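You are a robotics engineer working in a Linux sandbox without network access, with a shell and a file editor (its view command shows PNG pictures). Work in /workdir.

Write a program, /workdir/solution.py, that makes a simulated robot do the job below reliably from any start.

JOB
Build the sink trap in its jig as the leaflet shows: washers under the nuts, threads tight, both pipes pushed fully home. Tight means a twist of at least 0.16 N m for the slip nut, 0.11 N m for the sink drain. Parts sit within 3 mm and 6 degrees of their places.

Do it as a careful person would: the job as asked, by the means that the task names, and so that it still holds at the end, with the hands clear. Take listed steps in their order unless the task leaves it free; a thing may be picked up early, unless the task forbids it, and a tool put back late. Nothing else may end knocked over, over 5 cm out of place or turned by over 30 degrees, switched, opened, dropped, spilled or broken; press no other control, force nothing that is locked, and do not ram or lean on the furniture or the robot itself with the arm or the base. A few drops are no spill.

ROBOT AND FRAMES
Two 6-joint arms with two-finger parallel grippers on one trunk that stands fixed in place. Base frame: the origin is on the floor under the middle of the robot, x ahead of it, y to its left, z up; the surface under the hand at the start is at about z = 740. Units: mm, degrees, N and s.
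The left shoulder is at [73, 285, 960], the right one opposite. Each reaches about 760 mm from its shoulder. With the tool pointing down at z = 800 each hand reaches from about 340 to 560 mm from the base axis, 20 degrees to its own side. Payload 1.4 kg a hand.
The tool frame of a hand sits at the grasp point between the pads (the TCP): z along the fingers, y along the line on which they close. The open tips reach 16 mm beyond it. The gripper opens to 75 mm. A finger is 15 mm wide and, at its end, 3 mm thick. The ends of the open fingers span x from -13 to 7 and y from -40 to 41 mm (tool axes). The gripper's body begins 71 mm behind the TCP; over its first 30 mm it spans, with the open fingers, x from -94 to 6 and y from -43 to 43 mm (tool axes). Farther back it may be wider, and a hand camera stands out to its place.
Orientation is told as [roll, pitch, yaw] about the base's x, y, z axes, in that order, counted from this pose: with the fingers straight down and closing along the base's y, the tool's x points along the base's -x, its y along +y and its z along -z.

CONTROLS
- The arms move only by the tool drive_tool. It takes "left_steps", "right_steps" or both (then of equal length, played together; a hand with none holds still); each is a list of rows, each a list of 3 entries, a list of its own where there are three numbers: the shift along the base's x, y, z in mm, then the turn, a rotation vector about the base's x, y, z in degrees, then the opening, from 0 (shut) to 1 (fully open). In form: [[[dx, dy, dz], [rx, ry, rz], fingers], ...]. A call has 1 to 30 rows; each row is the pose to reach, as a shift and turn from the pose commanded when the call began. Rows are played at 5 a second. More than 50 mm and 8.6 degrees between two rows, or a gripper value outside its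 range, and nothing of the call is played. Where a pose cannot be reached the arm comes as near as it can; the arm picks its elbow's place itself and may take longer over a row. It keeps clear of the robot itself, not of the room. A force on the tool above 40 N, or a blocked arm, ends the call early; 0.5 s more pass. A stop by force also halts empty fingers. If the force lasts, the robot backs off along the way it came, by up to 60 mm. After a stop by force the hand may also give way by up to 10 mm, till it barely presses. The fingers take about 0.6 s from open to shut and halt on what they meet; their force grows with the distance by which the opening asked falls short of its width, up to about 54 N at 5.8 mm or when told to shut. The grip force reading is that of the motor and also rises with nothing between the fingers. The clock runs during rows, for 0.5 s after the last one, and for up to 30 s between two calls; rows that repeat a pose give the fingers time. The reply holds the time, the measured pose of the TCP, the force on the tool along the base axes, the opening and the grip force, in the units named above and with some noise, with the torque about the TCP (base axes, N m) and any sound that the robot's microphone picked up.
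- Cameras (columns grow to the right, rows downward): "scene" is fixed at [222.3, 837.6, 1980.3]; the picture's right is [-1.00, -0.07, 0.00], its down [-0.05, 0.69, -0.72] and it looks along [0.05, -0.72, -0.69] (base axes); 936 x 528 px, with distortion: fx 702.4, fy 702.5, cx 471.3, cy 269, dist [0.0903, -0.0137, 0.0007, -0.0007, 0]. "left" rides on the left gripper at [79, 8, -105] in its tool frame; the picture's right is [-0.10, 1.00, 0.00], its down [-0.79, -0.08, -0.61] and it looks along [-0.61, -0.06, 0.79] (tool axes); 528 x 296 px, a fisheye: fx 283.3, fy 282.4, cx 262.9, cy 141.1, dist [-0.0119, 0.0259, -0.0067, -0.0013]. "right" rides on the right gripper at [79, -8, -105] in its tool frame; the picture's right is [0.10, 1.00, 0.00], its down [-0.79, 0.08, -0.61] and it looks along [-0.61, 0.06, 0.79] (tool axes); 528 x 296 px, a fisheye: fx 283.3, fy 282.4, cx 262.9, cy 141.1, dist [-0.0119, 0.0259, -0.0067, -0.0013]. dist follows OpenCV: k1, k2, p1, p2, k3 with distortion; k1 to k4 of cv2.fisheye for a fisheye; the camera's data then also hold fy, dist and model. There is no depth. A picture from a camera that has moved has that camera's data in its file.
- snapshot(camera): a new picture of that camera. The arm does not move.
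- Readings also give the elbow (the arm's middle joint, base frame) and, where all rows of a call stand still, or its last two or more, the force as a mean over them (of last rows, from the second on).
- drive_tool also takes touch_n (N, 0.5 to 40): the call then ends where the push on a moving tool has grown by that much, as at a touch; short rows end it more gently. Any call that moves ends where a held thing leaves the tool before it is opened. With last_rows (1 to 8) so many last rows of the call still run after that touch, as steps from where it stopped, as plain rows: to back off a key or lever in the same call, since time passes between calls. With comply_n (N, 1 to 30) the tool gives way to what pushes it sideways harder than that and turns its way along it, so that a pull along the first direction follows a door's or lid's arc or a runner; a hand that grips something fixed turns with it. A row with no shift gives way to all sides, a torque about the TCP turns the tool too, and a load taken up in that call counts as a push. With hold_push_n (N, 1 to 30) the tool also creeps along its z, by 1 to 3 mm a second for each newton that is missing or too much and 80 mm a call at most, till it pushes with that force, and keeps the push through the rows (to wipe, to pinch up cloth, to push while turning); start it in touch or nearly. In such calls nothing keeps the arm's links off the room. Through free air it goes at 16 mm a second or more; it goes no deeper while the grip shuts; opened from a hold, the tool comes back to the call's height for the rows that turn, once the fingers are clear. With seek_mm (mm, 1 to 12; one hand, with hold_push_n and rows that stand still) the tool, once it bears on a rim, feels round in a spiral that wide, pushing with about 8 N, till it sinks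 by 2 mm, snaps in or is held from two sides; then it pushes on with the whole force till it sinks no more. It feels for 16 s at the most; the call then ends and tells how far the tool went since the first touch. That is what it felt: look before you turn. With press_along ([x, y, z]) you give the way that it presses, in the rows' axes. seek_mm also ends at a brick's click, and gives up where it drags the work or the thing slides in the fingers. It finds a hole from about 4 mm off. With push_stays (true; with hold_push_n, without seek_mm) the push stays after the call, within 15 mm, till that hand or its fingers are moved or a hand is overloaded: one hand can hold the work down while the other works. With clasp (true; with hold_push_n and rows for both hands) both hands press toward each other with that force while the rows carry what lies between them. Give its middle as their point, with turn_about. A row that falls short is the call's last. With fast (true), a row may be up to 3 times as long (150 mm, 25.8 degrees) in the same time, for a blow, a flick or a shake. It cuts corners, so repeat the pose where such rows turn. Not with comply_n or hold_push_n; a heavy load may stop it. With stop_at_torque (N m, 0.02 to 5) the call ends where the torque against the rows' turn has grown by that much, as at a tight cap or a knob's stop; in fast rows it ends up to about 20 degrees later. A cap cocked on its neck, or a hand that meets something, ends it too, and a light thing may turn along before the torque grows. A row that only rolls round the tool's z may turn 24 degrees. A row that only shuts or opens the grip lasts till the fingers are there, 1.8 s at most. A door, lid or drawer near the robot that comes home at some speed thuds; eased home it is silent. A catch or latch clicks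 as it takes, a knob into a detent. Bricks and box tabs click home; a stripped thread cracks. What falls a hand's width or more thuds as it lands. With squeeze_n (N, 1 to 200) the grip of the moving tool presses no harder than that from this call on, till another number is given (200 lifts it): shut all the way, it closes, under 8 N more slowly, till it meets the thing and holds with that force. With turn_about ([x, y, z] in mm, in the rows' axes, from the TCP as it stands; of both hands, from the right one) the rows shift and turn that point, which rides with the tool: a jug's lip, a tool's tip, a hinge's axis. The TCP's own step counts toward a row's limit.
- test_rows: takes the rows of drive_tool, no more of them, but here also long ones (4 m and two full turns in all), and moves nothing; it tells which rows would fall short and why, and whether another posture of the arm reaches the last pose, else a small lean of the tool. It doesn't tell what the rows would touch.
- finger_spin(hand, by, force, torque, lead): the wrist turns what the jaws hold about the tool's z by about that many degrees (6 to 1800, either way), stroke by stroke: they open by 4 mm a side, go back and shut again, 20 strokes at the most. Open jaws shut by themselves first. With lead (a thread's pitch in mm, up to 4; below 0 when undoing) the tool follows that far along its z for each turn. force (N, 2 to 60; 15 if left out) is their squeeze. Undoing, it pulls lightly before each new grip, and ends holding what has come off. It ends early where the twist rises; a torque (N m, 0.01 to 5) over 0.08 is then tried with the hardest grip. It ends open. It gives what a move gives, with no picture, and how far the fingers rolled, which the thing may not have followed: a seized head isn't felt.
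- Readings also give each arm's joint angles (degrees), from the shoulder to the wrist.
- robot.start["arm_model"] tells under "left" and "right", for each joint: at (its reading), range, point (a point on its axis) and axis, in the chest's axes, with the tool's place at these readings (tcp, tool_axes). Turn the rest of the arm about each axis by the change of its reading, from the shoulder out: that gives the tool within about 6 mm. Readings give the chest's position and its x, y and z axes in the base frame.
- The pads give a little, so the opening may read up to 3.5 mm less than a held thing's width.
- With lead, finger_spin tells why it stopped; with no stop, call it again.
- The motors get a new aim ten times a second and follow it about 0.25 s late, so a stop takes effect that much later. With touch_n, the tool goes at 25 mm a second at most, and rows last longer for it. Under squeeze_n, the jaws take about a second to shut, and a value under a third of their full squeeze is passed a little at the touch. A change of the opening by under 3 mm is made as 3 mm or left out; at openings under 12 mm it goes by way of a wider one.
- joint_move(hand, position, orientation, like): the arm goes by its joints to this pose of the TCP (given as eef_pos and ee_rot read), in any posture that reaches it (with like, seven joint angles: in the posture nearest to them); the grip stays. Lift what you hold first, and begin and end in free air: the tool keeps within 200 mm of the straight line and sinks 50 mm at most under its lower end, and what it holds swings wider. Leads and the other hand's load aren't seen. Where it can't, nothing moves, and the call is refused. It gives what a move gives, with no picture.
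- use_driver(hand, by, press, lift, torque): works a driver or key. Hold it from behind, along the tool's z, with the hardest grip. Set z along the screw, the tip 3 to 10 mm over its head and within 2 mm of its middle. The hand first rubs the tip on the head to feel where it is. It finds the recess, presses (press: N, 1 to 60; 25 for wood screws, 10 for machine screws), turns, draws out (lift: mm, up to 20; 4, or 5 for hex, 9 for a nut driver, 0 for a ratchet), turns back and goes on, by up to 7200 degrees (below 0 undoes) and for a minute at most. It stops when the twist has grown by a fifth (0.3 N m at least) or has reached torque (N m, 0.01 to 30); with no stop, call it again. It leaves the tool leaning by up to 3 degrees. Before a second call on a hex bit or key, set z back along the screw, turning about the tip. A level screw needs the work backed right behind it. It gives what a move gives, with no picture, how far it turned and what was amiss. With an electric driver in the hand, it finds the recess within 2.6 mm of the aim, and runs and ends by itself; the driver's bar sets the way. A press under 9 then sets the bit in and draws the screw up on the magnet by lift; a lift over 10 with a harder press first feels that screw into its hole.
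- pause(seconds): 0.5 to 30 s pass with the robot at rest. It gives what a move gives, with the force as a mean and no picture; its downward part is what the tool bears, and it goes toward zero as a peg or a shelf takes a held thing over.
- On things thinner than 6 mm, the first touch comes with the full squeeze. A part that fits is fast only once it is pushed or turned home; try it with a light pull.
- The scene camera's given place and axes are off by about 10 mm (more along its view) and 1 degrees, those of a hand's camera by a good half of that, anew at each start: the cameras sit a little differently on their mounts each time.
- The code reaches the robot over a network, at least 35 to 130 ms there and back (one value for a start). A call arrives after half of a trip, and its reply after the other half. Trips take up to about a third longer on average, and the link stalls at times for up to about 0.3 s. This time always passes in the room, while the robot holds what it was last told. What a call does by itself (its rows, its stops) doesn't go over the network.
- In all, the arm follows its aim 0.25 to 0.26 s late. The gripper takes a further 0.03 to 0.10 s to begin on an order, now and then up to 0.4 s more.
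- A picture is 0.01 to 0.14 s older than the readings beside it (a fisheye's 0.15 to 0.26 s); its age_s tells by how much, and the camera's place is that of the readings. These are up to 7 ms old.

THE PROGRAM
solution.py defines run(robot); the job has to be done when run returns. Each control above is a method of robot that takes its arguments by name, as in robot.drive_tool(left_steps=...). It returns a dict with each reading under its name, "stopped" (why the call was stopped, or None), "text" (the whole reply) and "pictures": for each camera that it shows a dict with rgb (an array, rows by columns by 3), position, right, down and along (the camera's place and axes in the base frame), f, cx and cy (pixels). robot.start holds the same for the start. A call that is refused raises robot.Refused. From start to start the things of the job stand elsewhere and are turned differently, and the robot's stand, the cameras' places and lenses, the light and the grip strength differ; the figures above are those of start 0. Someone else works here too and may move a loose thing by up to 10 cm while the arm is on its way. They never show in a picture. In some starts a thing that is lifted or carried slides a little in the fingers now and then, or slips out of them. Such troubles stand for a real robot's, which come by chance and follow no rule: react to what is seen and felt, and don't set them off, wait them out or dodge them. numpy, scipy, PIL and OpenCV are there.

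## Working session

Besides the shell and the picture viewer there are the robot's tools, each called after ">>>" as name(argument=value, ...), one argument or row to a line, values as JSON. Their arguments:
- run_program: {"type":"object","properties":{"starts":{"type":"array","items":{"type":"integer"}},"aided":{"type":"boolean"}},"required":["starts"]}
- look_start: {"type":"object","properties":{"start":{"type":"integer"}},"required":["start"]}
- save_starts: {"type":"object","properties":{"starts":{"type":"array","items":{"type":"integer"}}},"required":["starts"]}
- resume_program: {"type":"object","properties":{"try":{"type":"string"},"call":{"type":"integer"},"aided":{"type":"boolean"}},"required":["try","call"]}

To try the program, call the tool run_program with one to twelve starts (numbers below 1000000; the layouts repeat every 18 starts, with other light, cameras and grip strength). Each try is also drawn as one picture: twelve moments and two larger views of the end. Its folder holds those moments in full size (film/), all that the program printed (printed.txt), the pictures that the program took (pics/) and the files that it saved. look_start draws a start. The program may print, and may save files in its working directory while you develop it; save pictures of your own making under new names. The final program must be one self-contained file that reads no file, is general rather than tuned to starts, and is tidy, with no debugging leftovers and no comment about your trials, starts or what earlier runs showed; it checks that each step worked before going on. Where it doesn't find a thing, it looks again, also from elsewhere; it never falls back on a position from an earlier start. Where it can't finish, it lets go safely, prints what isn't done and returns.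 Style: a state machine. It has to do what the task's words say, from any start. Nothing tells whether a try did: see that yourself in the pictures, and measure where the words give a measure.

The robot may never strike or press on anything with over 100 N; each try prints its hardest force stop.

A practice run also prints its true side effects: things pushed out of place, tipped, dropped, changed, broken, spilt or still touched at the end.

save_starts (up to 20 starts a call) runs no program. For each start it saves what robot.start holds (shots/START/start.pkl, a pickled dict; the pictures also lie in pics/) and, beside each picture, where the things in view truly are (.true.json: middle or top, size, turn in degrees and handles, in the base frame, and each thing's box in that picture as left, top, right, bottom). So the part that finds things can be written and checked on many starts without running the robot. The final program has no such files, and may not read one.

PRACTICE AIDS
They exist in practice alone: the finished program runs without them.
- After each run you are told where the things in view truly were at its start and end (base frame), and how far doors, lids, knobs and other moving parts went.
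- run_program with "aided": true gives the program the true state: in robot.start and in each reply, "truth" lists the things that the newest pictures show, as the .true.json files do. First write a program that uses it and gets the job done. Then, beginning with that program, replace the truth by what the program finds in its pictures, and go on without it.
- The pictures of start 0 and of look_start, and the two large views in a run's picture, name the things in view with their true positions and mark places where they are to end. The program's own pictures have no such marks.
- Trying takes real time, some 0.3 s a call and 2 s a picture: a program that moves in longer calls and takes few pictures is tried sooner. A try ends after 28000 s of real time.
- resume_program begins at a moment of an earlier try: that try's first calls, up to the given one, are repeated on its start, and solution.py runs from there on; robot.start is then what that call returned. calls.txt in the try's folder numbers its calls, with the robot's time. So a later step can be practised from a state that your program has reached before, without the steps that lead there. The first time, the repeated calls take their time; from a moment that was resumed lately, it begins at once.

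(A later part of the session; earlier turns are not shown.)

```bash
cd /workdir; cat src/r_job.py; cat src/k_parts.py
```

```text
# ---------------------------------------------------------------- the job, as a state machine

class Job:
    """Each state is a method that returns the next state. Trouble in any of them leads to `recover`."""
    PATIENCE = 9

    def __init__(self, robot):
        self.bench = Bench(robot)
        self.part = self.mating = self.move = self.trouble = None
        self.aside, self.thread_known, self.inspections, self.flange_shifts = False, False, 0, 0
        self.troubles, self.shoves, self.in_the_way = collections.Counter(), collections.Counter(), []

    def run(self, state):
        while state:
            note('state', self, state)
            try:
                state = state()
            except Trouble as trouble:
                note('log', 'TROUBLE', trouble)
                print('Trouble: %s.' % trouble)
                self.trouble = trouble
                self.troubles[self.part] += 1
                state = self.recover if self.troubles[self.part] < self.PATIENCE else self.give_up

    # -- finding things

    def survey(self):
        """Find the jig, and by it how the arms and their cameras truly stand."""
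        bench = self.bench
        for arm in sorted(bench.arms, key=lambda arm: abs(arm.tool()[1, 3])):
            arm.jump(PARKED)
        bench.pictures += bench.sweep(Arm.look, offset=-7.0 * (self.troubles[None] % 3))
        bench.find_jig()
        for arm in bench.arms:
            bench.study_jig(arm)
        bench.recalibrate()
        for picture in bench.pictures:
            bench.label(picture)
        return self.take_stock

    def take_stock(self):
        bench = self.bench
        bench.take_stock(bench.calibrated_pictures())
        bench.pictures = []
        if bench.missing():
            bench.take_stock(bench.sweep(bench.look, offset=-10.0))
        note('stock', bench)
        return self.foresee

    def foresee(self):
        """Note the parts that have to be moved aside before the trap is built."""
        bench = self.bench
        self.in_the_way = [part for part in bench.loose_parts()[::-1] if bench.is_on_site(part) or will_be_barred(bench, part)]
        note('log', 'IN THE WAY', [part.name for part in self.in_the_way])
        return self.choose

    def search(self):
        """Look for the part where it was last seen, and all over the table."""
        bench, part = self.bench, self.part
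        pictures = [] if part.last_seen is None else bench.look_at(part.last_seen, 3, near=250.0)
        bench.take_stock(pictures + bench.sweep(bench.look, offset=bench.chance.uniform(-15, 5)))
        note('stock', bench)
        self.thread_known &= part.shape is not TAILPIECE
        if part.pose is not None:
            return self.plan
        if part is bench.due():
            part.mark(True, part.goal())
        raise Trouble('the %s was not found' % part.name)

    def look_for_thread(self):
        find_thread(self.bench, self.part)
        self.thread_known = True
        return self.plan

    # -- getting a part to the trap

    def choose(self):
        """Turn to the next part of the leaflet, or to one that lies in its way."""
        bench = self.bench
        due = bench.due()
        if due is None:
            return self.inspect
        first = [part for part in [arm.held for arm in bench.arms] + self.in_the_way if part not in (None, due) and not part.fitted]
        self.part, self.aside, bench.shunned = (first + [due])[0], bool(first), []
        return self.examine if self.part.fitted else self.plan

    def plan(self):
        bench, part = self.bench, self.part
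        if part.pose is None:
            return self.search
        if part.shape is TAILPIECE and not (self.thread_known or self.aside or bench.holder(part)):
            return self.look_for_thread
        moves = find_route(bench, part, self.aside)
        note('plan', part, moves)
        if not moves:
            return self.make_room
        self.move = (moves[0].is_strained() and find_drag(bench, part)) or moves[0]
        self.aside |= bool(self.move.is_strained())  # such a grip is only good for bringing it nearer
        return self.bring if self.move.kind == 'place' else self.handle

    def make_room(self):
        """There is no way to handle the part. Move a neighbour away if that would help, or else draw the part out."""
        bench, part = self.bench, self.part
        if bench.holder(part):
            set_down(bench, bench.holder(part))
            raise Trouble('the %s was held awkwardly' % part.name)
        for other in bench.neighbours(part):
            if self.troubles[other] < 3 and find_route(bench, other, True) and find_route(bench, part, self.aside, [other]):
                self.part, self.aside = other, True
                return self.plan
        self.move = find_drag(bench, part)
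        if self.move:
            return self.handle
        if self.aside:
            return self.leave_be
        raise Lost(part)

    def leave_be(self):
        self.in_the_way = [part for part in self.in_the_way if part is not self.part]
        return self.choose

    def handle(self):
        {'pick': pick, 'drag': drag, 'pass': hand_over, 'put': put}[self.move.kind](self.bench, self.part, self.move)
        return self.leave_be if self.aside and self.move.kind == 'put' else self.plan

    def bring(self):
        self.mating = Mating(self.bench, self.part, self.move)
        self.mating.bring()
        if self.mating.misses_seal():
            self.part.seal.done = False
            raise Trouble('the %s has gone from under the %s' % (self.part.seal.name, self.part.name))
        return {CRADLED: self.cradle, DROPPED_IN: self.drop_in, SCREWED_ON: self.set_on_thread, PUSHED_IN: self.insert,
                SLID_ON: self.slide_on}[self.part.how]

    # -- fitting it

    def cradle(self):
        mating = self.mating
        mating.line_up(1.0)
        for depth in (-30, -5):
            checked(mating.arm.glide(mating.tool_at(depth)), 'lowering the ' + self.part.name)
        for force in (0, 6):
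            mating.advance(3, force, across=1.0)
        mating.confirm(-4)
        mating.release()
        return self.examine

    def drop_in(self):
        mating = self.mating
        mating.enter(0.5, min(0.73 * self.part.entry, 5), askew=4.0)
        mating.advance(0.5, 0.5)
        mating.release()
        return self.examine

    def set_on_thread(self):
        mating = self.mating
        if self.part.shape is NUT:
            mating.enter(0.5, self.part.entry + NEAR_THREAD - 0.5)
        else:
            mating.hook_on(2.0)
        mating.rock_on(-8.3, 3.0, (5, 7))
        for force in (0, 4):
            mating.advance(0, force)
        mating.confirm(NEAR_THREAD)
        mating.keep_hold()
        return self.tighten

    def tighten(self):
        bench, part = self.bench, self.part
        grasp = Grasp.best(bench, part, strokes=(30, 50, 70, 90, 120, 150))
        grasp.come()
        if grasp.screw_down():
            part.make_fast()
        grasp.let_go()
        if part.fast:
            return self.examine
        if max(part.twists) < Grasp.FIRM and part.misfit()[0] < -8:
            return self.take_out
        raise Trouble('the %s does not get tight' % part.name)

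    def insert(self):
        mating = self.mating
        mating.work_in()
        mating.confirm(-12)
        mating.keep_hold()
        return self.push_home

    def push_home(self):
        grasp = take_grasp(self.bench, self.part, 200.0)
        if not self.part.is_round:
            grasp.align()
        if not grasp.push():
            raise Trouble('the %s does not go home' % self.part.name)
        if not self.part.is_round:
            grasp.align()
        grasp.straighten()
        grasp.let_go()
        return self.examine

    def slide_on(self):
        mating = self.mating
        mating.hook_on(0.5)
        if not mating.rock_on(4 - self.part.entry, 0.5, (7, 10)):
            raise Trouble('the %s does not go on' % self.part.name)
        for depth in (-15, 0):
            mating.slide(depth)
        mating.confirm(-18)
        if mating.gauge.support[self.part.base] < 0.35:
            raise Trouble('the %s is not to be seen' % self.part.base.name)
        mating.release()
        return self.examine

    # -- checking it and setting it right

    def examine(self):
        """Look at the fitted part, and decide what it still needs."""
        part = self.part
        self.mating = None
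        if not (part.fast or (watch_flange(self.bench, part) if part.how == SLID_ON else watch(self.bench, part, DROPPED))):
            part.lose(part.middle)
            raise Trouble('the %s is not in the trap' % part.name)
        note('examined', part)
        if part.how == SLID_ON and self.is_flange_off():
            return self.shift_flange
        if part.how == SCREWED_ON and not part.fast:
            return self.tighten
        if part.how == PUSHED_IN and not part.fast:
            return self.push_home
        if part.how in (CRADLED, DROPPED_IN) and not part.sits_right():
            return self.take_out
        part.done = True
        print('The %s is in place.' % part.name)
        return self.choose

    def is_flange_off(self):
        return abs(self.part.misfit()[0]) > min(1.3 + 0.2 * self.flange_shifts, 2.3)

    def shift_flange(self):
        along = self.part.misfit()[0]
        self.flange_shifts += 1
        if self.flange_shifts > self.PATIENCE:
            raise Trouble('the %s does not stay in its place' % self.part.name)
        grasp = take_grasp(self.bench, self.part, 10.0)
        grasp.slide(-along - 0.5 * np.sign(along))
        grasp.let_go()
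        return self.examine

    def take_out(self):
        take_grasp(self.bench, self.part, self.part.squeeze).take_out()
        raise Trouble('the %s did not sit right' % self.part.name)

    def inspect(self):
        """Look at the whole trap: its wall arm may have swung, it may have come to lean, and the flange may have slid."""
        bench = self.bench
        bend, wall_arm, flange = map(bench.part, (BEND, WALL_ARM, FLANGE))
        self.inspections += 1
        self.part = bend
        for part in (wall_arm, bend):
            watch(bench, part, part.play)
            note('examined', part)
        if self.inspections < 6 and abs(wall_arm.deviation()[5]) > 1.2 + 0.3 * self.inspections:
            return self.swing_back
        if self.inspections < 10 and self.leanings().max() > 0.42 + 0.06 * self.inspections:
            return self.stand_upright
        self.part = flange
        if not watch_flange(bench, flange):
            raise Trouble('the %s is not to be seen' % flange.name)
        note('examined', flange)
        return self.shift_flange if self.is_flange_off() else self.finish

    def swing_back(self):
        grasp = take_grasp(self.bench, self.bench.part(WALL_ARM), 200.0)
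        grasp.align()
        grasp.let_go()
        return self.inspect

    def leanings(self):
        """How badly the trap leans along and across the jig."""
        return np.abs(self.bench.righting()) * (1.0, 0.75)

    def stand_upright(self):
        """Tip the trap along or across the jig, and by as much further as it will rock back: more each time."""
        bench, k = self.bench, np.argmax(self.leanings())
        lean, way = bench.righting()[k], bench.jig.pose[:3, k]
        note('log', 'lean', bench.righting())
        grasp = Grasp.best(bench, bench.part(DRAIN), closing=way)
        grasp.come()
        grasp.shove((lean + ROCKING[k][int(lean > 0)] + 0.25 * np.sign(lean) * self.shoves[k, lean > 0]) * way)
        self.shoves[k, lean > 0] += 1
        grasp.let_go()
        return self.inspect

    # -- when things go wrong, and the end

    def recover(self):
        """Get the hands clear and see what they still hold."""
        bench, part = self.bench, self.part
        for arm in bench.arms:
            if travel(arm.joints(), PARKED) > 60:
                bench.shunned.append((arm, arm.joints()))
                arm.relax()
            if arm.held and is_empty(arm):
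                arm.held = part.lose(apply(arm.tool(), PAD))
        if self.mating:
            self.mating, mating = None, self.mating
            mating.back_out()
        for arm in sorted(bench.arms, key=lambda arm: arm.held is not None):
            retreat(bench, arm)
        for arm in bench.arms:
            if arm.held and not sees_hold(bench, arm):
                set_down(bench, arm)
        if part is None:
            return self.take_stock if bench.jig.pose is not None else self.survey
        if part in bench.loose_parts() and not isinstance(self.trouble, Shifted):
            part.lose(part.middle)
        if part is not bench.due() and not self.aside:
            return self.choose
        if bench.holder(part) and self.troubles[part] % 3 == 2:  # put it down, to begin again with a fresh grip
            self.aside = True
        return self.examine if part.fitted else self.plan

    def give_up(self):
        for arm in self.bench.arms:
            for step in (arm.relax, lambda: retreat(self.bench, arm), lambda: arm.held and set_down(self.bench, arm)):
                with contextlib.suppress(Trouble):
                    step()
        print('Gave up: %s.' % self.trouble)
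        return self.finish

    def finish(self):
        for arm in self.bench.arms:
            with contextlib.suppress(Trouble):
                self.bench.park(arm)
        left = [part.name for part in self.bench.parts if not part.done]
        print('Not done: %s.' % ', '.join(left) if left else 'The trap is built.')


def run(robot):
    job = Job(robot)
    job.run(job.survey)


# ---------------------------------------------------------------- the parts, how they can be held and where they go

CORNER, TIP, HEEL, PAD = (4.0, 0, 12.5), (1.5, 0, 10.5), (-2.5, 0, 11.0), (-1.0, 0, 6.0)  # points of the finger pads, in the tool's frame
FINGERTIP = (1.5, 0, 15.0)
SINK_MOUTH, WALL_MOUTH = np.array([-40.0, 0, 130.0]), np.array([40.0, 0, 110.0])  # in the bend's frame
SOCKET_DEPTH = 28.0
FLANGE_PLAY = 1.6  # by which the flange's hole is wider in radius than the pipe
ROLL = 4.5  # degrees by which the bend can roll in the jig, either way
ROCKING = ((-0.55, 0.1), (-0.25, 0.25))  # degrees lost when the trap has been tipped along or across the jig, backward or forward
CRADLED, DROPPED_IN, SCREWED_ON, PUSHED_IN, SLID_ON = range(5)


class Part(Thing):
    """A part of the trap. It is gripped across its round stretches: (frame with z along the axis, width, pad point, cost)."""

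    def __init__(self, name, shape, colour, weight, tilts, stretches, is_round=True, squeeze=200.0, passable=True):
        self.weight, self.squeeze, self.passable = weight, squeeze, passable
        self.fitted = self.fast = self.done = False
        self.last_seen, self.seal, self.twists = None, None, []
        super().__init__(name, shape, colour, tilts, is_round)
        self.leeway = 1.6 if passable else 0.8
        self.spins = rot_z(np.arange(0.0, 360.0, 10.0 if is_round else 360.0))
        leans = np.arange(-180.0, 180.0, 7.5 if is_round else 15.0)
        turns = outward(*[a.ravel() for a in np.meshgrid([0.0] if is_round else np.arange(0.0, 360.0, 15.0), leans)])
        grips = np.vstack([frame @ turns @ shift(-np.array(pad)) for frame, width, pad, cost in stretches])
        widths, costs = np.repeat([(width, cost) for frame, width, pad, cost in stretches], len(turns), 0).T
        free = np.zeros(len(grips), bool)
        for width, side in itertools.product(set(widths), (-1, 1)):
            balls = moved_balls(grips[widths == width], hand_balls(side, width + 4))
            free[widths == width] = ((shape.distance(balls[..., :3]) - balls[..., 3]).min(1) > 0.8) & (free[widths == width] | (side < 0))
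        self.grips, self.widths, self.grip_costs = grips[free], widths[free], costs[free]

    def goes(self, how, base, place, way=(0, 0, -1), entry=10.0, mouth=(0, 0, 0), sight=12.0, turned=IDENTITY,
             play=(0.2, 0.2, 0.8, 0.4, 0.4, 0.5), pivot=0.0):
        """It belongs at `place` in the frame of `base`, and goes in for `entry` mm along `way`, in its own frame.

        mouth is its point that is steered, and the camera has to see `sight` mm beyond that. The hand that fits it must
        also be able to hold it `turned`.
        Once fitted it may still shift, and turn about a pivot at this height, by about `play`.
        """
        self.base, self.place, self.way, self.entry, self.run = base, place, np.array(way, float), entry, entry + 14.0
        self.how, self.mouth, self.turned, self.play, self.pivot = how, np.array(mouth, float), turned, np.array(play), pivot * UP
        self.in_sight = self.mouth + sight * self.way
        return self

    @property
    def pose(self):
        """A fitted part goes along with its base."""
        return self.base.pose @ self.local if self.fitted else self.local

    @pose.setter
    def pose(self, T):
        self.local = inv(self.base.pose) @ T if self.fitted else T

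    def mark(self, fitted, pose):
        self.fitted = fitted
        self.pose = pose

    def lose(self, point):
        self.mark(False, None)
        self.done = False
        self.last_seen = np.array([point[0], point[1], TABLE_Z + 20])

    def make_fast(self):
        """It has been pushed or screwed home, so all but its spin is known."""
        self.local, self.fast, self.play = spun(self.place, self.local), True, self.play * [0.3, 0.3, 0.3, 0.3, 0.3, 1]

    def deviation(self):
        """The nudge, about its pivot, by which it differs from its place."""
        return as_nudge(shift(-self.pivot) @ inv(likeness(self, self.place, self.local)) @ self.local @ shift(self.pivot))

    def rein_in(self):
        """What sits in the jig or is fast cannot stray far, so draw its supposed pose back toward its place."""
        if self.fast or (self.done and self.how == CRADLED):
            limits = np.array([0.4, 0.4, 0.6, 0.7, 0.7, 180] if self.fast else [0.8, 0.8, 0.8, 2.0, ROLL + 0.7, 1.0])
            self.local = likeness(self, self.place, self.local) @ about(self.pivot, nudge(np.clip(self.deviation(), -limits, limits)))

    def misfit(self):
        """How far it is from its place: along its way in, across that, and in degrees."""
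        miss, turns = np.split(self.deviation(), 2)
        return miss @ self.way, norm(np.cross(miss, self.way)), norm(turns)

    def sits_right(self):
        """Whether a part that has only been set down is in its place. Chrome shows its height better than its tilt."""
        along, across, angle = self.misfit()
        if self.colour == CHROME:
            return abs(along) < 3.0 and across < 5.5 and (along > -1.5 or angle < 5.5)
        return abs(along) < 2.7 and across < 2.7 and angle < (7.0 if self.how == CRADLED else 5.5)

    def could_be_there(self):
        """Whether a part that has been put into the trap can have come to rest as it is supposed to."""
        along, across, angle = self.misfit()
        if self.how in (CRADLED, SLID_ON):
            return across < 3.5 or self.how == CRADLED
        return along < 3.5 and (across < 8 and angle < 35 if self.how == DROPPED_IN else across < 3.5 and angle < 12)

    def goal(self):
        """Its pose in the finished trap."""
        return (self.base.goal() if isinstance(self.base, Part) and not self.base.fitted else self.base.pose) @ self.place


def likeness(part, pose, like):
    """A part's pose; a round part's is spun to be like another."""
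    return spun(pose, like) if part.is_round else pose


def make_parts(jig):
    """The parts in the leaflet's order."""
    def at(z, x=0.0):
        return shift(x, 0, z)

    bend = Part('trap bend', BEND, WHITE, 0.8, (87, -87), is_round=False,
                stretches=[(at(117, -40), 43, PAD, 0), (at(97, 40), 43, PAD, 0), (at(80, -40), 35, PAD, 0), (at(66, 40), 35, PAD, 5)])
    bend.goes(CRADLED, jig, at(11.7), entry=60, mouth=(0, 0, 75), sight=60, play=(0.5, 0.5, 0.3, 1.0, 1.8, 0.6), pivot=57.5)
    washers = [Part('slip washer', WASHER, BLUE, 0.0, (0,), [(at(7.5), 38, CORNER, 0)], squeeze=5.0, passable=False)
               .goes(DROPPED_IN, bend, shift(mouth - 3 * UP), entry=3) for mouth in (SINK_MOUTH, WALL_MOUTH)]
    nuts = [Part('slip nut', NUT, WHITE, 0.1, (0, 180, 90), [(at(11), 51, TIP, 0)])
            .goes(SCREWED_ON, bend, shift(mouth - 11 * UP), entry=17, turned=rot_z(-50)) for mouth in (SINK_MOUTH, WALL_MOUTH)]
    tailpiece = Part('tailpiece', TAILPIECE, CHROME, 0.6, (90, 79, 0),
                     [(at(z), 32, PAD, 0) for z in (12, 30, 55, 72)] + [(at(35), 32, TIP, 40)])
    tailpiece.goes(PUSHED_IN, bend, shift(SINK_MOUTH - SOCKET_DEPTH * UP), entry=SOCKET_DEPTH + 9, turned=at(40) @ rot_y(-10),
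                   sight=25, play=(0.2, 0.2, 0.5, 0.7, 0.7, 0.5), pivot=20)
    arm = Part('wall arm', WALL_ARM, WHITE, 0.5, (-90, 90), is_round=False,
               stretches=[(at(47), 32, TIP, 0)] + [(at(75, x) @ rot_y(90), 32, PAD, 0.1 * x) for x in (45, 85, 125)])
    arm.goes(PUSHED_IN, bend, shift(WALL_MOUTH - SOCKET_DEPTH * UP), entry=SOCKET_DEPTH + 9, turned=at(40) @ rot_y(10),
             play=(0.2, 0.2, 0.5, 0.7, 0.7, 1.5), pivot=20)
    flange = Part('wall flange', FLANGE, CHROME, 0.3, (0, 180), [(at(6.3), 58, CORNER, 10), (at(3.5), 58, PAD, 0)])
    flange.goes(SLID_ON, arm, at(75, 128) @ rot_y(-90), way=(0, 0, 1), entry=43, mouth=(0, 0, 16), play=(0.4, 0.4, 1.2, 1.5, 1.5, 0.5))
    by_wall = [(shift(0, side * r, z), 2 * (16 - r), pad, 6 * (pad is TIP))
               for side in (-1, 1) for r, z, pad in ((11.8, 11.3, TIP), (12.5, 9.3, CORNER))]
    gasket = Part('gasket', GASKET, RED, 0.0, (0, 180), by_wall, squeeze=5.0, passable=False)
    gasket.goes(DROPPED_IN, tailpiece, at(85 - 7.3), entry=7.3)
    drain = Part('sink drain', DRAIN, CHROME, 0.6, (0, 180, 76),
                 [(at(38), 58, PAD, 0), (at(38), 58, TIP, 8), (at(36.5), 58, CORNER, 35), (at(38), 58, HEEL, 40), (at(14), 40, PAD, 20)])
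    drain.goes(SCREWED_ON, tailpiece, at(74), entry=13.5, turned=rot_z(-50))
    strainer = Part('strainer', STRAINER, CHROME, 0.2, (0, 35, 69), [(at(27), 12.6, TIP, 0)], passable=False)
    strainer.goes(DROPPED_IN, drain, at(39 - 12), entry=12)
    nuts[0].seal, nuts[1].seal, drain.seal = *washers, gasket
    return [bend, *washers, *nuts, tailpiece, arm, flange, gasket, drain, strainer]
```

```bash
cd /workdir; sed -n '36,46p' runs/074_start174/calls.txt | cut -c1-260; grep -n "^38[89]\|^39[0-4]" runs/074_start174/calls.txt | cut -c1-330; cat src/f_arm.py
```

```text
36 77.2 s drive_tool
37 77.3 s snapshot
38 84.1 s drive_tool
39 86.1 s drive_tool
40 86.2 s snapshot
41 93.3 s drive_tool
42 94.9 s drive_tool
43 95.0 s snapshot
44 101.3 s drive_tool
45 102.9 s drive_tool
46 103.0 s snapshot
388:388 705.6 s drive_tool
389:389 709.2 s drive_tool
390:390 711.2 s drive_tool
391:391 711.3 s snapshot
392:392 714.5 s drive_tool
393:393 718.1 s drive_tool
394:394 718.1 s snapshot


# ---------------------------------------------------------------- moving an arm

HOME = np.array([0.0, -12.0, 97.0, 70.0, 90.0, 0.0])
JOINT_SETS = np.array([[(k >> j) & 1 for j in range(6)] for k in range(64)], float)


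class Trouble(Exception):
    """A step did not work out; the message says how."""


class Arm:
    """One arm. Its joints stick within a dead band round their command, so it is commanded joint by joint."""
    JERK = np.array([0.12, 0.18, 0.28, 0.18, 0.1, 0.1])
    PULL = np.array([0.35, 0.4, 0.3, 0.3, 0.28, 0.32])
    SHAKE = np.array([[0, 1, -1, 0, 1, 0], [1, 0, 0, 1, 0, 1], [0, -1, 1, 0, -1, 0], [-1, 0, 0, -1, 0, -1]])

    def __init__(self, robot, name, arms):
        self.robot, self.name, self.arms = robot, name, arms
        self.side = 1 if name == 'right' else -1
        self.links = Kinematics(self.side)
        self.errors, self.drift = np.zeros(len(ARM_ERROR_SPREAD)), np.zeros(6)
        self.seat = nominal_seat(self.side)
        self.fingers, self.squeeze = 1.0, 200.0
        self.held, self.hold, self.width = None, IDENTITY, 0.0
        self.bias, self.more_band, self.more_tap = np.array([0, 0.07, -0.2, 0, 0, 0]), np.zeros(6), np.zeros((2, 6))
        self.heard = ''
        self.read(robot.start)
        self.lose_step()

    @property
    def other(self):
        return next(arm for arm in self.arms if arm is not self)

    def read(self, reply):
        told = shift(reply[self.name + '_eef_pos'])
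        told[:3, :3] = Rotation.from_euler('xyz', reply[self.name + '_ee_rot'], degrees=True).as_matrix()
        q, noise = np.delete(np.array(reply[self.name + '_joint angles'], float), 2), np.repeat([0.05, 0.03], 3)
        miss, J = difference(self.links.tool(q), told @ TOOL_DOWN) / noise, self.links.jacobian(q, told[:3, 3]) / noise[:, None]
        self.q = q + np.linalg.solve(J.T @ J + np.eye(6) / 0.03 ** 2, J.T @ miss)
        self.opening = float(reply[self.name + '_gripper_width'])
        self.torque = np.array(reply[self.name + '_torque'], float)

    def call(self, control, **arguments):
        try:
            reply = getattr(self.robot, control)(**arguments)
        except self.robot.Refused as refusal:
            raise Trouble('the robot refused a move (%s)' % refusal)
        for arm in self.arms:
            arm.read(reply)
            if reply['stopped']:
                arm.lose_step()
        self.heard += str(reply.get('heard') or '')
        return reply

    def lose_step(self):
        """After a stop the robot takes the measured pose for the command, which is then known only roughly."""
        self.command, self.in_step, self.way = self.q, False, np.zeros(6)

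    # -- where the hand is

    def true_joints(self, q, lead=0.0):
        return q + self.drift + arm_bends(self.errors, self.links.gravity(q), lead)

    def joints(self):
        """How the joints truly stand now."""
        return self.true_joints(self.q, self.command - self.q)

    def tool(self):
        return self.links.tool(self.joints())

    def readings_for(self, q):
        """The readings at which the joints truly stand at q."""
        return 2 * q - self.true_joints(q, self.balance(q))

    def look(self):
        picture = HandPicture(self.robot.snapshot(camera=self.name)['pictures'][self.name], self)
        picture.place()
        return picture

    # -- commands

    def band(self, q):
        """How far the command runs ahead of joints that move."""
        return np.array([0.18, 0.13 * max(self.links.gravity(q)[1], 4.0), 0.9, 0.72, 0.68, 0.55]) + self.more_band

    def balance(self, q):
        """The lead of the command that just bears the arm and what it holds."""
        if self.held is None:
            return self.bias
        return self.bias + self.load_for(apply(self.links.tool(q) @ self.hold, self.held.shape.middle), self.held.weight * UP, q=q)

    def load_for(self, point, force, torque=(0, 0, 0), q=None):
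        """The further lead with which the tool exerts a force (N) at a point, and a torque (N m)."""
        J = self.links.jacobian(self.q if q is None else q, point)
        return (np.degrees(np.asarray(force) @ J[:3]) / 1000 + np.asarray(torque) @ J[3:]) / STIFFNESS

    def learn_lag(self, slid):
        """Learn from joints that have just slid through free air."""
        surprise = slid * (self.command - self.q - self.balance(self.q) - self.way * self.band(self.q))
        note('lag', self, slid)
        if self.in_step:
            self.bias = self.bias + 0.15 * np.clip(surprise, -0.8, 0.8)
            self.more_band = np.clip(self.more_band + 0.1 * self.way * np.clip(surprise, -0.8, 0.8), -0.4, 0.8)
        self.in_step &= norm(surprise) < 2.2

    def row_count(self, a, b):
        """How many rows it takes at least to go from one set of joint angles to another."""
        probe = self.links.tool(np.linspace(a, b, 9))
        steps = as_nudge(inv(probe[:-1]) @ probe[1:])
        return 8 * max(np.linalg.norm(steps[:, :3], axis=1).max() / 42, np.linalg.norm(steps[:, 3:], axis=1).max() / 7.8,
                       np.abs(b - a).max() / 80)

    def rows_to(self, commands):
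        rows = [self.command]
        for command in np.clip(commands, JOINT_LOW, JOINT_HIGH):
            rows += list(np.linspace(rows[-1], command, int(self.row_count(rows[-1], command)) + 2)[1:])
        return rows[1:]

    def eased(self, a, b):
        """The way from a to b, begun and ended gently, so that the arm does not swing."""
        count = self.row_count(a, b)
        speeds = np.sin(np.linspace(0, np.pi, int(1.15 * count + 2.2 * np.sqrt(count)) + 4)[1:-1]) ** 1.5
        speeds = np.minimum(speeds, 0.8 if count > 8 else 1.0)
        return list(a + np.outer(np.cumsum(speeds) / speeds.sum(), b - a))

    def play(self, commands, rest=1, **options):
        """Run through joint commands. Returns why the robot stopped early, or None."""
        rows = self.rows_to(list(commands) + [commands[-1]] * rest)
        while rows:
            batch, rows = rows[:30], rows[30:]
            origin = self.links.tool(self.command)
            steps = [difference(origin, T) for T in self.links.tool(np.array(batch))]
            steps = [[step[:3].tolist(), step[3:].tolist(), self.fingers] for step in steps]
            reply = self.call('drive_tool', squeeze_n=self.squeeze, **{self.name + '_steps': steps}, **options)
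            self.command = batch[-1]
            stopped = reply['stopped'] or next((key for key in reply if 'out of reach' in key), None)
            if stopped:
                self.lose_step()
                return stopped
        return None

    def jump(self, q):
        """Go by the robot's own joint move, after which the command is known exactly."""
        T = self.links.tool(q)
        angles = Rotation.from_matrix((T @ TOOL_DOWN)[:3, :3]).as_euler('xyz', degrees=True)
        reply = self.call('joint_move', hand=self.name, position=T[:3, 3].tolist(), orientation=angles.tolist(),
                          like=np.insert(q, 2, 0.0).tolist())
        if not reply['stopped']:
            self.command, self.in_step, self.way = np.array(q, float), True, np.zeros(6)

    def follow(self, path, rest=1, load=None, **options):
        """Take the joints along a path, leading each one by its lag, and by load(q) if that is given."""
        commands, here, command, way = [], self.q, self.command, self.way
        for q in path:
            moving = np.abs(q - here) > 0.15
            way, here = np.where(moving, np.sign(q - here), way), np.where(moving, q, here)
            lead = self.balance(q) + way * self.band(q)
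            command = np.where(moving, q + lead, command) if load is None else here + lead + load(q)
            commands.append(command)
        self.way = way
        return self.play(commands, rest, **options)

    def joints_for(self, poses, point):
        """True joint angles for poses of the tool that are near the present one."""
        offset = self.joints() - self.readings_for(self.joints())
        path = [self.links.nearest(T, point, JOINT_LOW + offset + 0.5, JOINT_HIGH + offset - 0.5) for T in poses]
        if any(q is None for q in path):
            raise Trouble('the %s arm cannot reach that far' % self.name)

    def glide(self, goal, pace=10.0, point=(0, 0, 0), force=None, **options):
        """Take a point of the tool in a straight line to where it is at the pose `goal`, by `pace` mm a row at most."""
        def load(q):
            return self.load_for(apply(self.links.tool(q), point), force, q=q)

        start, goal = self.tool() @ shift(point), goal @ shift(point)
        way = difference(start, goal)
        count = int(1.5 * max(norm(way[:3]), 2 * norm(way[3:])) / pace) + 2
        poses = np.array([displaced(start, way * share) for share in (1 - np.cos(np.linspace(0, np.pi, count + 1)[1:])) / 2])
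        path = self.joints_for(poses @ inv(shift(point)), point) - self.joints() + self.readings_for(self.joints())
        return self.follow(path, load=None if force is None else load, **options)

    def least_pull(self, way):
        """The short pull, in these directions, that only just stirs the joints."""
        return way * (1.4 * self.band(self.q) + self.PULL + self.more_tap[(way > 0).astype(int), range(6)])

    def shake(self, goals, point, forces):
        """Draw the tool toward poses while tapping all joints to and fro, so that none sticks and the hand yields like a spring.

        There is one round of taps for each pose, with a force that the tool is to exert at a point.
        """
        path = self.joints_for(goals, apply(inv(self.tool()), point))
        path += np.linspace(self.joints() - path[0], 0, len(path) + 1)[1:]
        levels = [self.readings_for(q) + self.balance(q) + self.load_for(point, force) for q, force in zip(path, forces)]
        self.way = np.zeros(6)
        return self.play([level + self.least_pull(way) for level in levels for way in self.SHAKE] + levels[-1:], rest=0)

    def tap(self, change, load=0.0, free=True):
        """Move joints a little by a short pull, after which none is left on the verge of slipping."""
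        before, way, size = self.joints(), np.sign(change), np.abs(change)
        side, level = (way > 0).astype(int), self.readings_for(before) + self.balance(self.q) + load
        stopped = self.play([level + self.least_pull(way) + change + 0.4 * way * (1 - np.exp(-size / 0.7)), level + change], rest=0)
        moved = way * (self.joints() - before)
        lesson = np.where(moved < 0.06, 0.1 + 0.4 * np.minimum(size, 0.6), 0.35 * np.clip(size - moved, -0.8, 0.5))
        self.more_tap[side, range(6)] = np.clip(self.more_tap[side, range(6)] + free * np.abs(way) * lesson, -1.2, 1.5)
        self.way = np.zeros(6)
        note('tap', self, change, self.joints() - before)
        return stopped

    def best_change(self, miss, point, weights):
        """The joint changes expected to leave the least weighted miss, given that a joint that moves also jerks."""
        A, b = weights @ self.links.jacobian(self.joints(), point), weights @ miss
        B, noise = A * JOINT_SETS[:, None], np.sum(A * A, 0)
        changes = np.linalg.solve(B.swapaxes(1, 2) @ B + np.diag(0.02 + 0.02 * noise), (b @ B)[..., None])[..., 0] * JOINT_SETS
        left = np.sum((changes @ A.T - b) ** 2, 1) + (0.6 * self.JERK ** 2 * JOINT_SETS + 0.05 * changes ** 2) @ noise
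        return changes[np.argmin(left)]

    def settle(self, goal, aim, tries=8):
        """Bring the tool to a pose as closely as the aim asks. Returns the weighted miss that is left."""
        for attempt in range(tries + 1):
            miss, point = aim.miss(self.tool(), goal)
            left = norm(aim.weights @ miss)
            if left < 1.0 or attempt == tries:
                break
            change = self.best_change(miss, point, aim.weights)
            if not change.any():
                break
            far = attempt < 3 and left > 3 and np.abs(self.links.joints(goal) - self.joints()).max() > 4.5
            if self.glide(goal, pace=4, point=aim.point) if far else self.tap(change):
                raise Trouble('the %s hand ran into something' % self.name)
        return left

    def pressing(self, point, force, torque=(0, 0, 0)):
        """The command with which the tool, where it stands, exerts a force at a point, and a torque."""
        load = self.load_for(point, force, torque)
        return self.q + self.balance(self.q) + load + 0.7 * np.clip(load / 0.5, -1, 1) * self.band(self.q)

    def can_keep(self, command):
        """Whether the robot lets the arm stay this far behind its command."""
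        lead = difference(self.links.tool(self.q), self.links.tool(command))
        return norm(lead[:3]) < 135 and norm(lead[3:]) < 27

    def relax(self, rows=2):
        """Stop pressing."""
        self.way = np.zeros(6)
        return self.play(np.linspace(self.command, self.readings_for(self.joints()) + self.balance(self.q), rows + 1)[1:], rest=0)

    def grip(self, opening=0.0, squeeze=200.0):
        self.fingers, self.squeeze = float(np.clip(opening / FULL_OPENING, 0, 1)), squeeze
        return self.play([self.command], rest=2)


class Aim:
    """How exactly a point of the tool is to be placed: across and along an axis, in tilt and in spin about the axis."""

    def __init__(self, point=(0, 0, 0), axis=UP, across=1.0, along=1.0, tilt=1.5, spin=3.0):
        self.point = np.array(point, float)
        on = np.outer(unit(axis), unit(axis))
        self.weights = np.zeros((6, 6))
        self.weights[:3, :3] = on / along + (np.eye(3) - on) / across
        self.weights[3:, 3:] = on / spin + (np.eye(3) - on) / tilt

    def miss(self, tool, goal):
        here = tool @ shift(self.point)
        return difference(here, goal @ shift(self.point)), here[:3, 3]


class HandPicture(Picture):
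    """A hand camera's picture, with the state of the arm that took it."""

    def __init__(self, data, arm):
        super().__init__(data)
        self.arm, self.q, self.lead, self.opening = arm, arm.q, arm.command - arm.q, arm.opening
        self.whole, self.hues, self.kind, self.other_q = self.free, None, None, arm.other.q

    def place(self):
        """Work out the camera's pose, and which pixels the gripper covers, from the present calibration."""
        self.tool = self.arm.links.tool(self.arm.true_joints(self.q, self.lead))
        self.pose = self.tool @ self.arm.seat
        covered = np.zeros(self.whole.shape, np.uint8)
        for block in hand_blocks(self.arm.side, self.opening):
            for corners in block[ConvexHull(block, qhull_options='QJ').simplices]:
                self.paint(covered, apply(inv(self.arm.seat), corners), 1)
        self.free = self.whole & (cv2.dilate(covered, np.ones((5, 5), np.uint8)) == 0)
```

```bash
cd /workdir; cat src/o_gauge.py; cat src/p_handle.py
```

```text
# ---------------------------------------------------------------- watching a hand at work

LOOSE = np.array([4.0, 4.0, 1.0, 1.2, 1.2, 3.0])  # doubts about a pose: shift, then turn
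DROPPED = np.array([1.5, 1.5, 2.5, 4.0, 4.0, 1.5])
HANDED = np.array([4.0, 4.0, 4.0, 2.0, 2.0, 2.0])
GRIPPED = np.array([1.5, 0.3, 1.5, 0.7, 3.0, 0.7])
SQUASHED = np.array([0.0, 0.5, 0.0, 2.5, 0.0, 2.5])
SLID = np.array([5.0, 0.5, 5.0, 2.0, 10.0, 2.0])


class Gauge:
    """Follows, picture by picture, how a hand and the part in it stand toward a target.

    It corrects the arm's joint angles, the pose of the part in the hand, and those of the target and all it sits on.
    """
    DRIFT = np.array([0.2, 0.25, 0.25, 0.5, 0.5, 0.5])

    def __init__(self, bench, arm, target=None, doubt=None, in_hand=GRIPPED):
        self.bench, self.arm, self.target = bench, arm, target
        self.doubts = {arm.held: np.maximum(in_hand, arm.held.is_soft * SQUASHED)} if arm.held else {}
        while isinstance(target, Part):
            self.doubts[target] = doubt if target is self.target and doubt is not None else target.play
            target = target.base if target.fitted else None
        self.first_doubt = np.diag(np.concatenate([self.DRIFT, *self.doubts.values()]) ** 2)
        self.doubt, self.support, self.in_view, self.picture = self.first_doubt, {}, {}, None

    def watched(self):
        standing = [self.bench.jig] + [part for part in self.bench.parts if part.fitted]
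        return list(dict.fromkeys((standing if self.target in standing else []) + list(self.doubts)))

    def pose_of(self, thing, nudges):
        """A thing's pose once the nudges are made; a held thing's is in the tool's frame."""
        T = nudges.get(thing, IDENTITY)
        if thing is self.arm.held:
            return about(np.array(TIP), T) @ self.arm.hold
        if isinstance(thing, Part) and thing.fitted:
            return self.pose_of(thing.base, nudges) @ thing.local @ about(thing.pivot, T)
        return about(thing.middle, T) @ thing.pose

    def sees_trap(self):
        """Whether the last picture bore out as much of the trap as it should have shown, or else of the jig."""
        standing = [thing for thing in self.in_view if isinstance(thing, Part) and thing.fitted] or set(self.in_view) & {self.bench.jig}
        return sum(self.in_view[thing] * (self.support[thing] - 0.45) for thing in standing) >= 0

    def look(self, touched=False):
        """Take a picture and learn from it. Returns the share of each thing's outline that it bears out."""
        arm, watched, bend = self.arm, self.watched(), self.bench.parts[0]
        for thing in self.doubts:
            thing.rein_in()
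        picture = self.picture = self.bench.look(arm)
        q = arm.true_joints(picture.q, picture.lead)
        screens = in_camera(picture, self.bench.screens(arm, *watched))

        def nudges_of(x):
            return dict(zip(self.doubts, map(nudge, x[6:].reshape(-1, 6))))

        def poses_of(x):
            into, nudges = inv(arm.links.tool(q + x[:6]) @ arm.seat), nudges_of(x)
            return [(inv(arm.seat) if thing is arm.held else into) @ self.pose_of(thing, nudges) for thing in watched]

        def outlines_at(x):
            placed = [(thing.shape, T) for thing, T in zip(watched, poses_of(x))]
            return [Outline(picture, *one, screens + [other for other in placed if other is not one]) for one in placed]

        def attempt(x, reaches, forgetting):
            prior = np.linalg.inv(self.doubt + forgetting * self.first_doubt)
            x, _ = fit(poses_of, outlines_at(x), prior, reaches, x)
            outlines = outlines_at(x)
            x, information = fit(poses_of, outlines, prior, (2, 2), x)
            return {thing: outline.support(T) for thing, outline, T in zip(watched, outlines, poses_of(x))}, x, information, outlines

        def merit(found):
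            support, _, _, outlines = found
            weights = [np.sqrt(outline.count) * (1.0 if thing in self.doubts else 0.5) + 1e-6 for thing, outline in zip(watched, outlines)]
            return np.average(list(support.values()), weights=weights)

        starts = [np.zeros(len(self.doubt))]
        if touched and bend.done and bend in self.doubts:
            rolls = np.array([-ROLL, 0, ROLL]) - bend.deviation()[4]
            starts += [roll * np.eye(len(self.doubt))[-2] for roll in rolls if abs(roll) > 1.5]
        best = max((attempt(x, (4, 3), 0.6 if touched else 0.06) for x in starts), key=merit)
        for width in (1.0, 4.0, 2.0):
            weak = [thing for thing in (self.target, arm.held) if thing and best[0][thing] < 0.9 * max(self.support.get(thing, 1.0), 0.8)]
            if weak:
                outlines = [outline if thing in weak else None for thing, outline in zip(watched, outlines_at(best[1]))]
                found = attempt(sought(poses_of, outlines, width * self.first_doubt, best[1], self.bench.chance), (3,), width)
                jump = found[1] - best[1]
                if merit(found) > merit(best) + 0.03 + 0.004 * jump @ np.linalg.solve(self.first_doubt, jump):
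                    best = found
        self.support, x, information, outlines = best
        self.in_view = {thing: outline.count for thing, outline in zip(watched, outlines) if outline.count > 20}
        note('gauge', self, picture, outlines, poses_of(x), x)
        self.doubt, arm.drift = np.linalg.inv(information), arm.drift + x[:6]
        for thing, pose in reversed([(thing, self.pose_of(thing, nudges_of(x))) for thing in self.doubts]):
            if thing is arm.held:
                arm.hold = pose
            else:
                thing.pose = pose
        return self.support


# ---------------------------------------------------------------- taking, handing over and putting down

class Lost(Trouble):
    def __str__(self):
        return 'the %s is not where it should be' % self.args[0].name


class Shifted(Trouble):
    def __str__(self):
        return 'the %s lies a little way from where it was' % self.args[0].name


def checked(stopped, doing):
    if stopped:
        raise Trouble('the hand was stopped while %s' % doing)


def find_thread(bench, part):
    """Look at the tailpiece till it is clear which end is threaded, and make that its upper end."""
    pictures, votes = [], 0.0
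    for _ in range(5):
        for picture in bench.look_at(part.middle, len(pictures) + 1, pictures):
            pictures.append(picture)
            score, pose = bench.judge(part, part.pose, [picture])
            if score < 0.45:
                raise Lost(part)
            votes += thread_vote(picture, inv(picture.pose) @ pose, in_camera(picture, bench.screens(picture.arm, part)))
            note('log', 'thread', score, votes)
        if len(pictures) > 1 and abs(votes) > 1.5:
            break
    if abs(votes) < 0.8:
        raise Trouble('the thread of the %s cannot be made out' % part.name)
    if votes < 0:
        part.pose = part.pose @ about(part.shape.middle, rot_x(180))


def stand_off(bench, move):
    """Bring a hand, opened as planned, to where it begins to reach for a part."""
    arm = move.arm
    arm.grip(move.opening)
    bench.go(arm, arm.links.joints(move.backed(move.tool)))


def reach_in(bench, part, move, planned, doubt):
    """From the stand-off, put the open fingers round the part, watching it on the way."""
    arm = move.arm
    gauge = Gauge(bench, arm, part, doubt)
    aim = Aim(PAD, UP, across=1.6 * part.leeway, along=part.leeway, tilt=2.0, spin=2.0)

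    def goal():
        return likeness(part, part.pose, planned) @ move.grip

    way = UP if move.from_above else move.tool[:3, 2]
    on_the_way = Aim(PAD, way, across=max(0.2 * (move.opening - move.width), 1.6), along=4.0, tilt=3.0)
    checked(arm.glide(move.backed(goal())), 'reaching for the ' + part.name)
    for back in (22.0, 8.0):
        checked(arm.glide(move.backed(goal(), back)), 'reaching for the ' + part.name)
        arm.settle(move.backed(goal(), back), on_the_way)
        if gauge.look()[part] < 0.35:
            raise Lost(part)
    arm.settle(goal(), aim)
    gauge.look()
    if norm(difference(arm.tool(), goal())[3:]) > 9:
        raise Trouble('the %s has tipped' % part.name)
    left = arm.settle(goal(), aim)
    note('reached', arm, left, difference(arm.tool(), goal()))
    if left > 4:
        raise Trouble('the fingers did not get round the ' + part.name)


def close_on(part, move):
    """Shut the fingers on the part and note how it lies in them. A hard pinch at arm's length would shoot it away."""
    arm = move.arm
    hold = inv(arm.tool()) @ part.pose
    arm.grip(0.0, min(part.squeeze, 7.5) if move.is_strained() and part.is_round else part.squeeze)
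    note('closed', arm, move.width)
    if not max(move.width - 7, 1.5) < arm.opening < move.width + 4:
        raise Trouble('the fingers did not close on the ' + part.name)
    slip = as_nudge(likeness(part, hold, inv(move.grip)) @ move.grip) * [1, 0, 1, 0, 1, 0]
    arm.held, arm.hold, arm.width = part, nudge(slip) @ inv(move.grip), move.width


def is_empty(arm):
    return arm.opening < max(arm.width - 9, 1.5)


def sees_hold(bench, arm):
    """Whether the part is still in the hand; if it has slid there, this finds out how."""
    hold, best = arm.hold, (0.4, arm.hold)
    for doubt in () if is_empty(arm) else (GRIPPED, SLID, SLID, 2 * SLID):
        arm.hold = hold
        support = Gauge(bench, arm, in_hand=doubt).look()[arm.held]
        if support > best[0] + 0.05:
            best = support, arm.hold
        if support > 0.66:
            break
    support, arm.hold = best
    return support > 0.45


def check_hold(bench, arm):
    if not sees_hold(bench, arm):
        raise Trouble('the %s has slipped' % arm.held.name)


def let_go(arm, opening):
    """Open the hand and draw it back."""
    part = arm.held
    arm.grip(opening)
    arm.held = None
    checked(arm.glide(drawn_back(arm.tool())), 'leaving the ' + part.name)


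def come_to(bench, part, move):
    """Bring the fingers to a loose part, making sure on the way of where it lies."""
    arm, planned = move.arm, part.pose
    bench.park(arm.other)
    stand_off(bench, move)
    picture = bench.look(arm)
    score, pose = bench.judge(part, part.pose, [picture])
    note('spotted', part, score, pose, picture)
    if score > 0.45:
        part.pose = pose
    elif score < 0.15 or part.colour != CHROME or Gauge(bench, arm, part, LOOSE).look()[part] < 0.62:
        raise Lost(part)
    if norm(part.middle - apply(planned, part.shape.middle)) > 18:
        raise Shifted(part)
    reach_in(bench, part, move, planned, LOOSE)


def pick(bench, part, move):
    come_to(bench, part, move)
    close_on(part, move)
    checked(move.arm.glide(shift(LIFT * UP) @ move.arm.tool()), 'lifting the ' + part.name)
    check_hold(bench, move.arm)


def drag(bench, part, move):
    arm = move.arm
    come_to(bench, part, move)
    checked(arm.glide(shift(move.way) @ arm.tool(), pace=5), 'drawing the ' + part.name)
    part.pose = shift(0.9 * move.way) @ part.pose
    checked(arm.glide(shift(LIFT * UP - 0.1 * move.way) @ arm.tool()), 'leaving the ' + part.name)
    score, pose = bench.judge(part, part.pose, [bench.look(arm)])
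    note('log', 'dragged', score, (pose - part.pose)[:3, 3])
    if score < 0.45:
        raise Lost(part)
    part.pose = bench.grounded(part, pose)


def hand_over(bench, part, move):
    taker, giver = move.arm, move.arm.other
    bench.park(taker)
    bench.go(giver, giver.links.joints(move.tool))
    check_hold(bench, giver)
    part.pose = planned = giver.tool() @ giver.hold
    stand_off(bench, move._replace(tool=planned @ move.grip))
    Gauge(bench, taker, part, HANDED).look()
    reach_in(bench, part, move, planned, HANDED)
    close_on(part, move)
    let_go(giver, min(giver.width + 20, FULL_OPENING))
    check_hold(bench, taker)
    bench.park(giver)


def put(bench, part, move):
    arm, rest = move.arm, move.tool @ inv(move.grip)
    bench.park(arm.other)
    bench.go(arm, arm.links.joints(shift(LIFT * UP) @ move.tool))
    check_hold(bench, arm)
    goal = likeness(part, rest, arm.tool() @ arm.hold) @ inv(arm.hold)
    checked(arm.glide(shift(4 * UP) @ goal), 'putting down the ' + part.name)
    arm.settle(shift(4 * UP) @ goal, Aim(PAD, across=3))
    checked(arm.glide(shift(-1.5 * UP) @ goal, pace=4), 'putting down the ' + part.name)
    part.pose = rest
    let_go(arm, move.opening)


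def retreat(bench, arm):
    """Get a hand out of a tight spot: upward if it holds something, else opened and backward."""
    if arm.held is None and arm.fingers == 0 and arm.opening > 3:
        arm.grip(arm.opening + 13)
    if gaps(arm_balls(arm, arm.joints(), tool_balls(arm)), bench.obstacles(arm) + [CLUTTER] * (arm.held is None)) < 15:
        goals = [shift(way * UP) @ arm.tool() if arm.held else drawn_back(arm.tool(), way) for way in (40.0, 25.0, 10.0)]
        for goal in [goal for goal in goals if joint_margin(arm.links.joints(goal)) > 0][:1]:
            arm.glide(goal)


def set_down(bench, arm):
    """Lay what the hand holds on a free spot of the table, however it lies in the fingers."""
    part, balls, options = arm.held, tool_balls(arm, min(arm.opening + 16, FULL_OPENING)), []
    for spot in bench.free_spots(part, True):
        turns = outward(heading(spot - arm.links.base), bench.chance.uniform(-10, 50, 200), bench.chance.uniform(-115, 115, 200))
        low = np.min(moved_balls(turns, balls) @ [0, 0, 1, -1.0], -1)
        middles = apply(turns, [apply(arm.hold, part.shape.middle)])[:, 0]
        tools = shift(np.column_stack([spot[:2] - middles[:, :2], TABLE_Z + 8 - low])) @ turns
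        costs = middles[:, 2] - low + sum(0.1 * posture_cost(arm.links.joints(shift(up * UP) @ tools)) for up in (0, 60))
        costs[gaps(arm_balls(arm, arm.links.joints(tools), balls), bench.obstacles(arm, as_parked=True)) < 7] = np.inf
        options.append((costs.min(), tools[np.argmin(costs)]))
    cost, tool = min(options, key=lambda option: option[0], default=(np.inf, None))
    if np.isinf(cost):
        raise Trouble('there is nowhere to put the %s down' % part.name)
    bench.park(arm.other)
    bench.go(arm, arm.links.joints(shift(60 * UP) @ tool))
    arm.glide(tool, pace=6)
    part.lose(apply(arm.tool() @ arm.hold, part.shape.middle))
    let_go(arm, arm.opening + 16)
```

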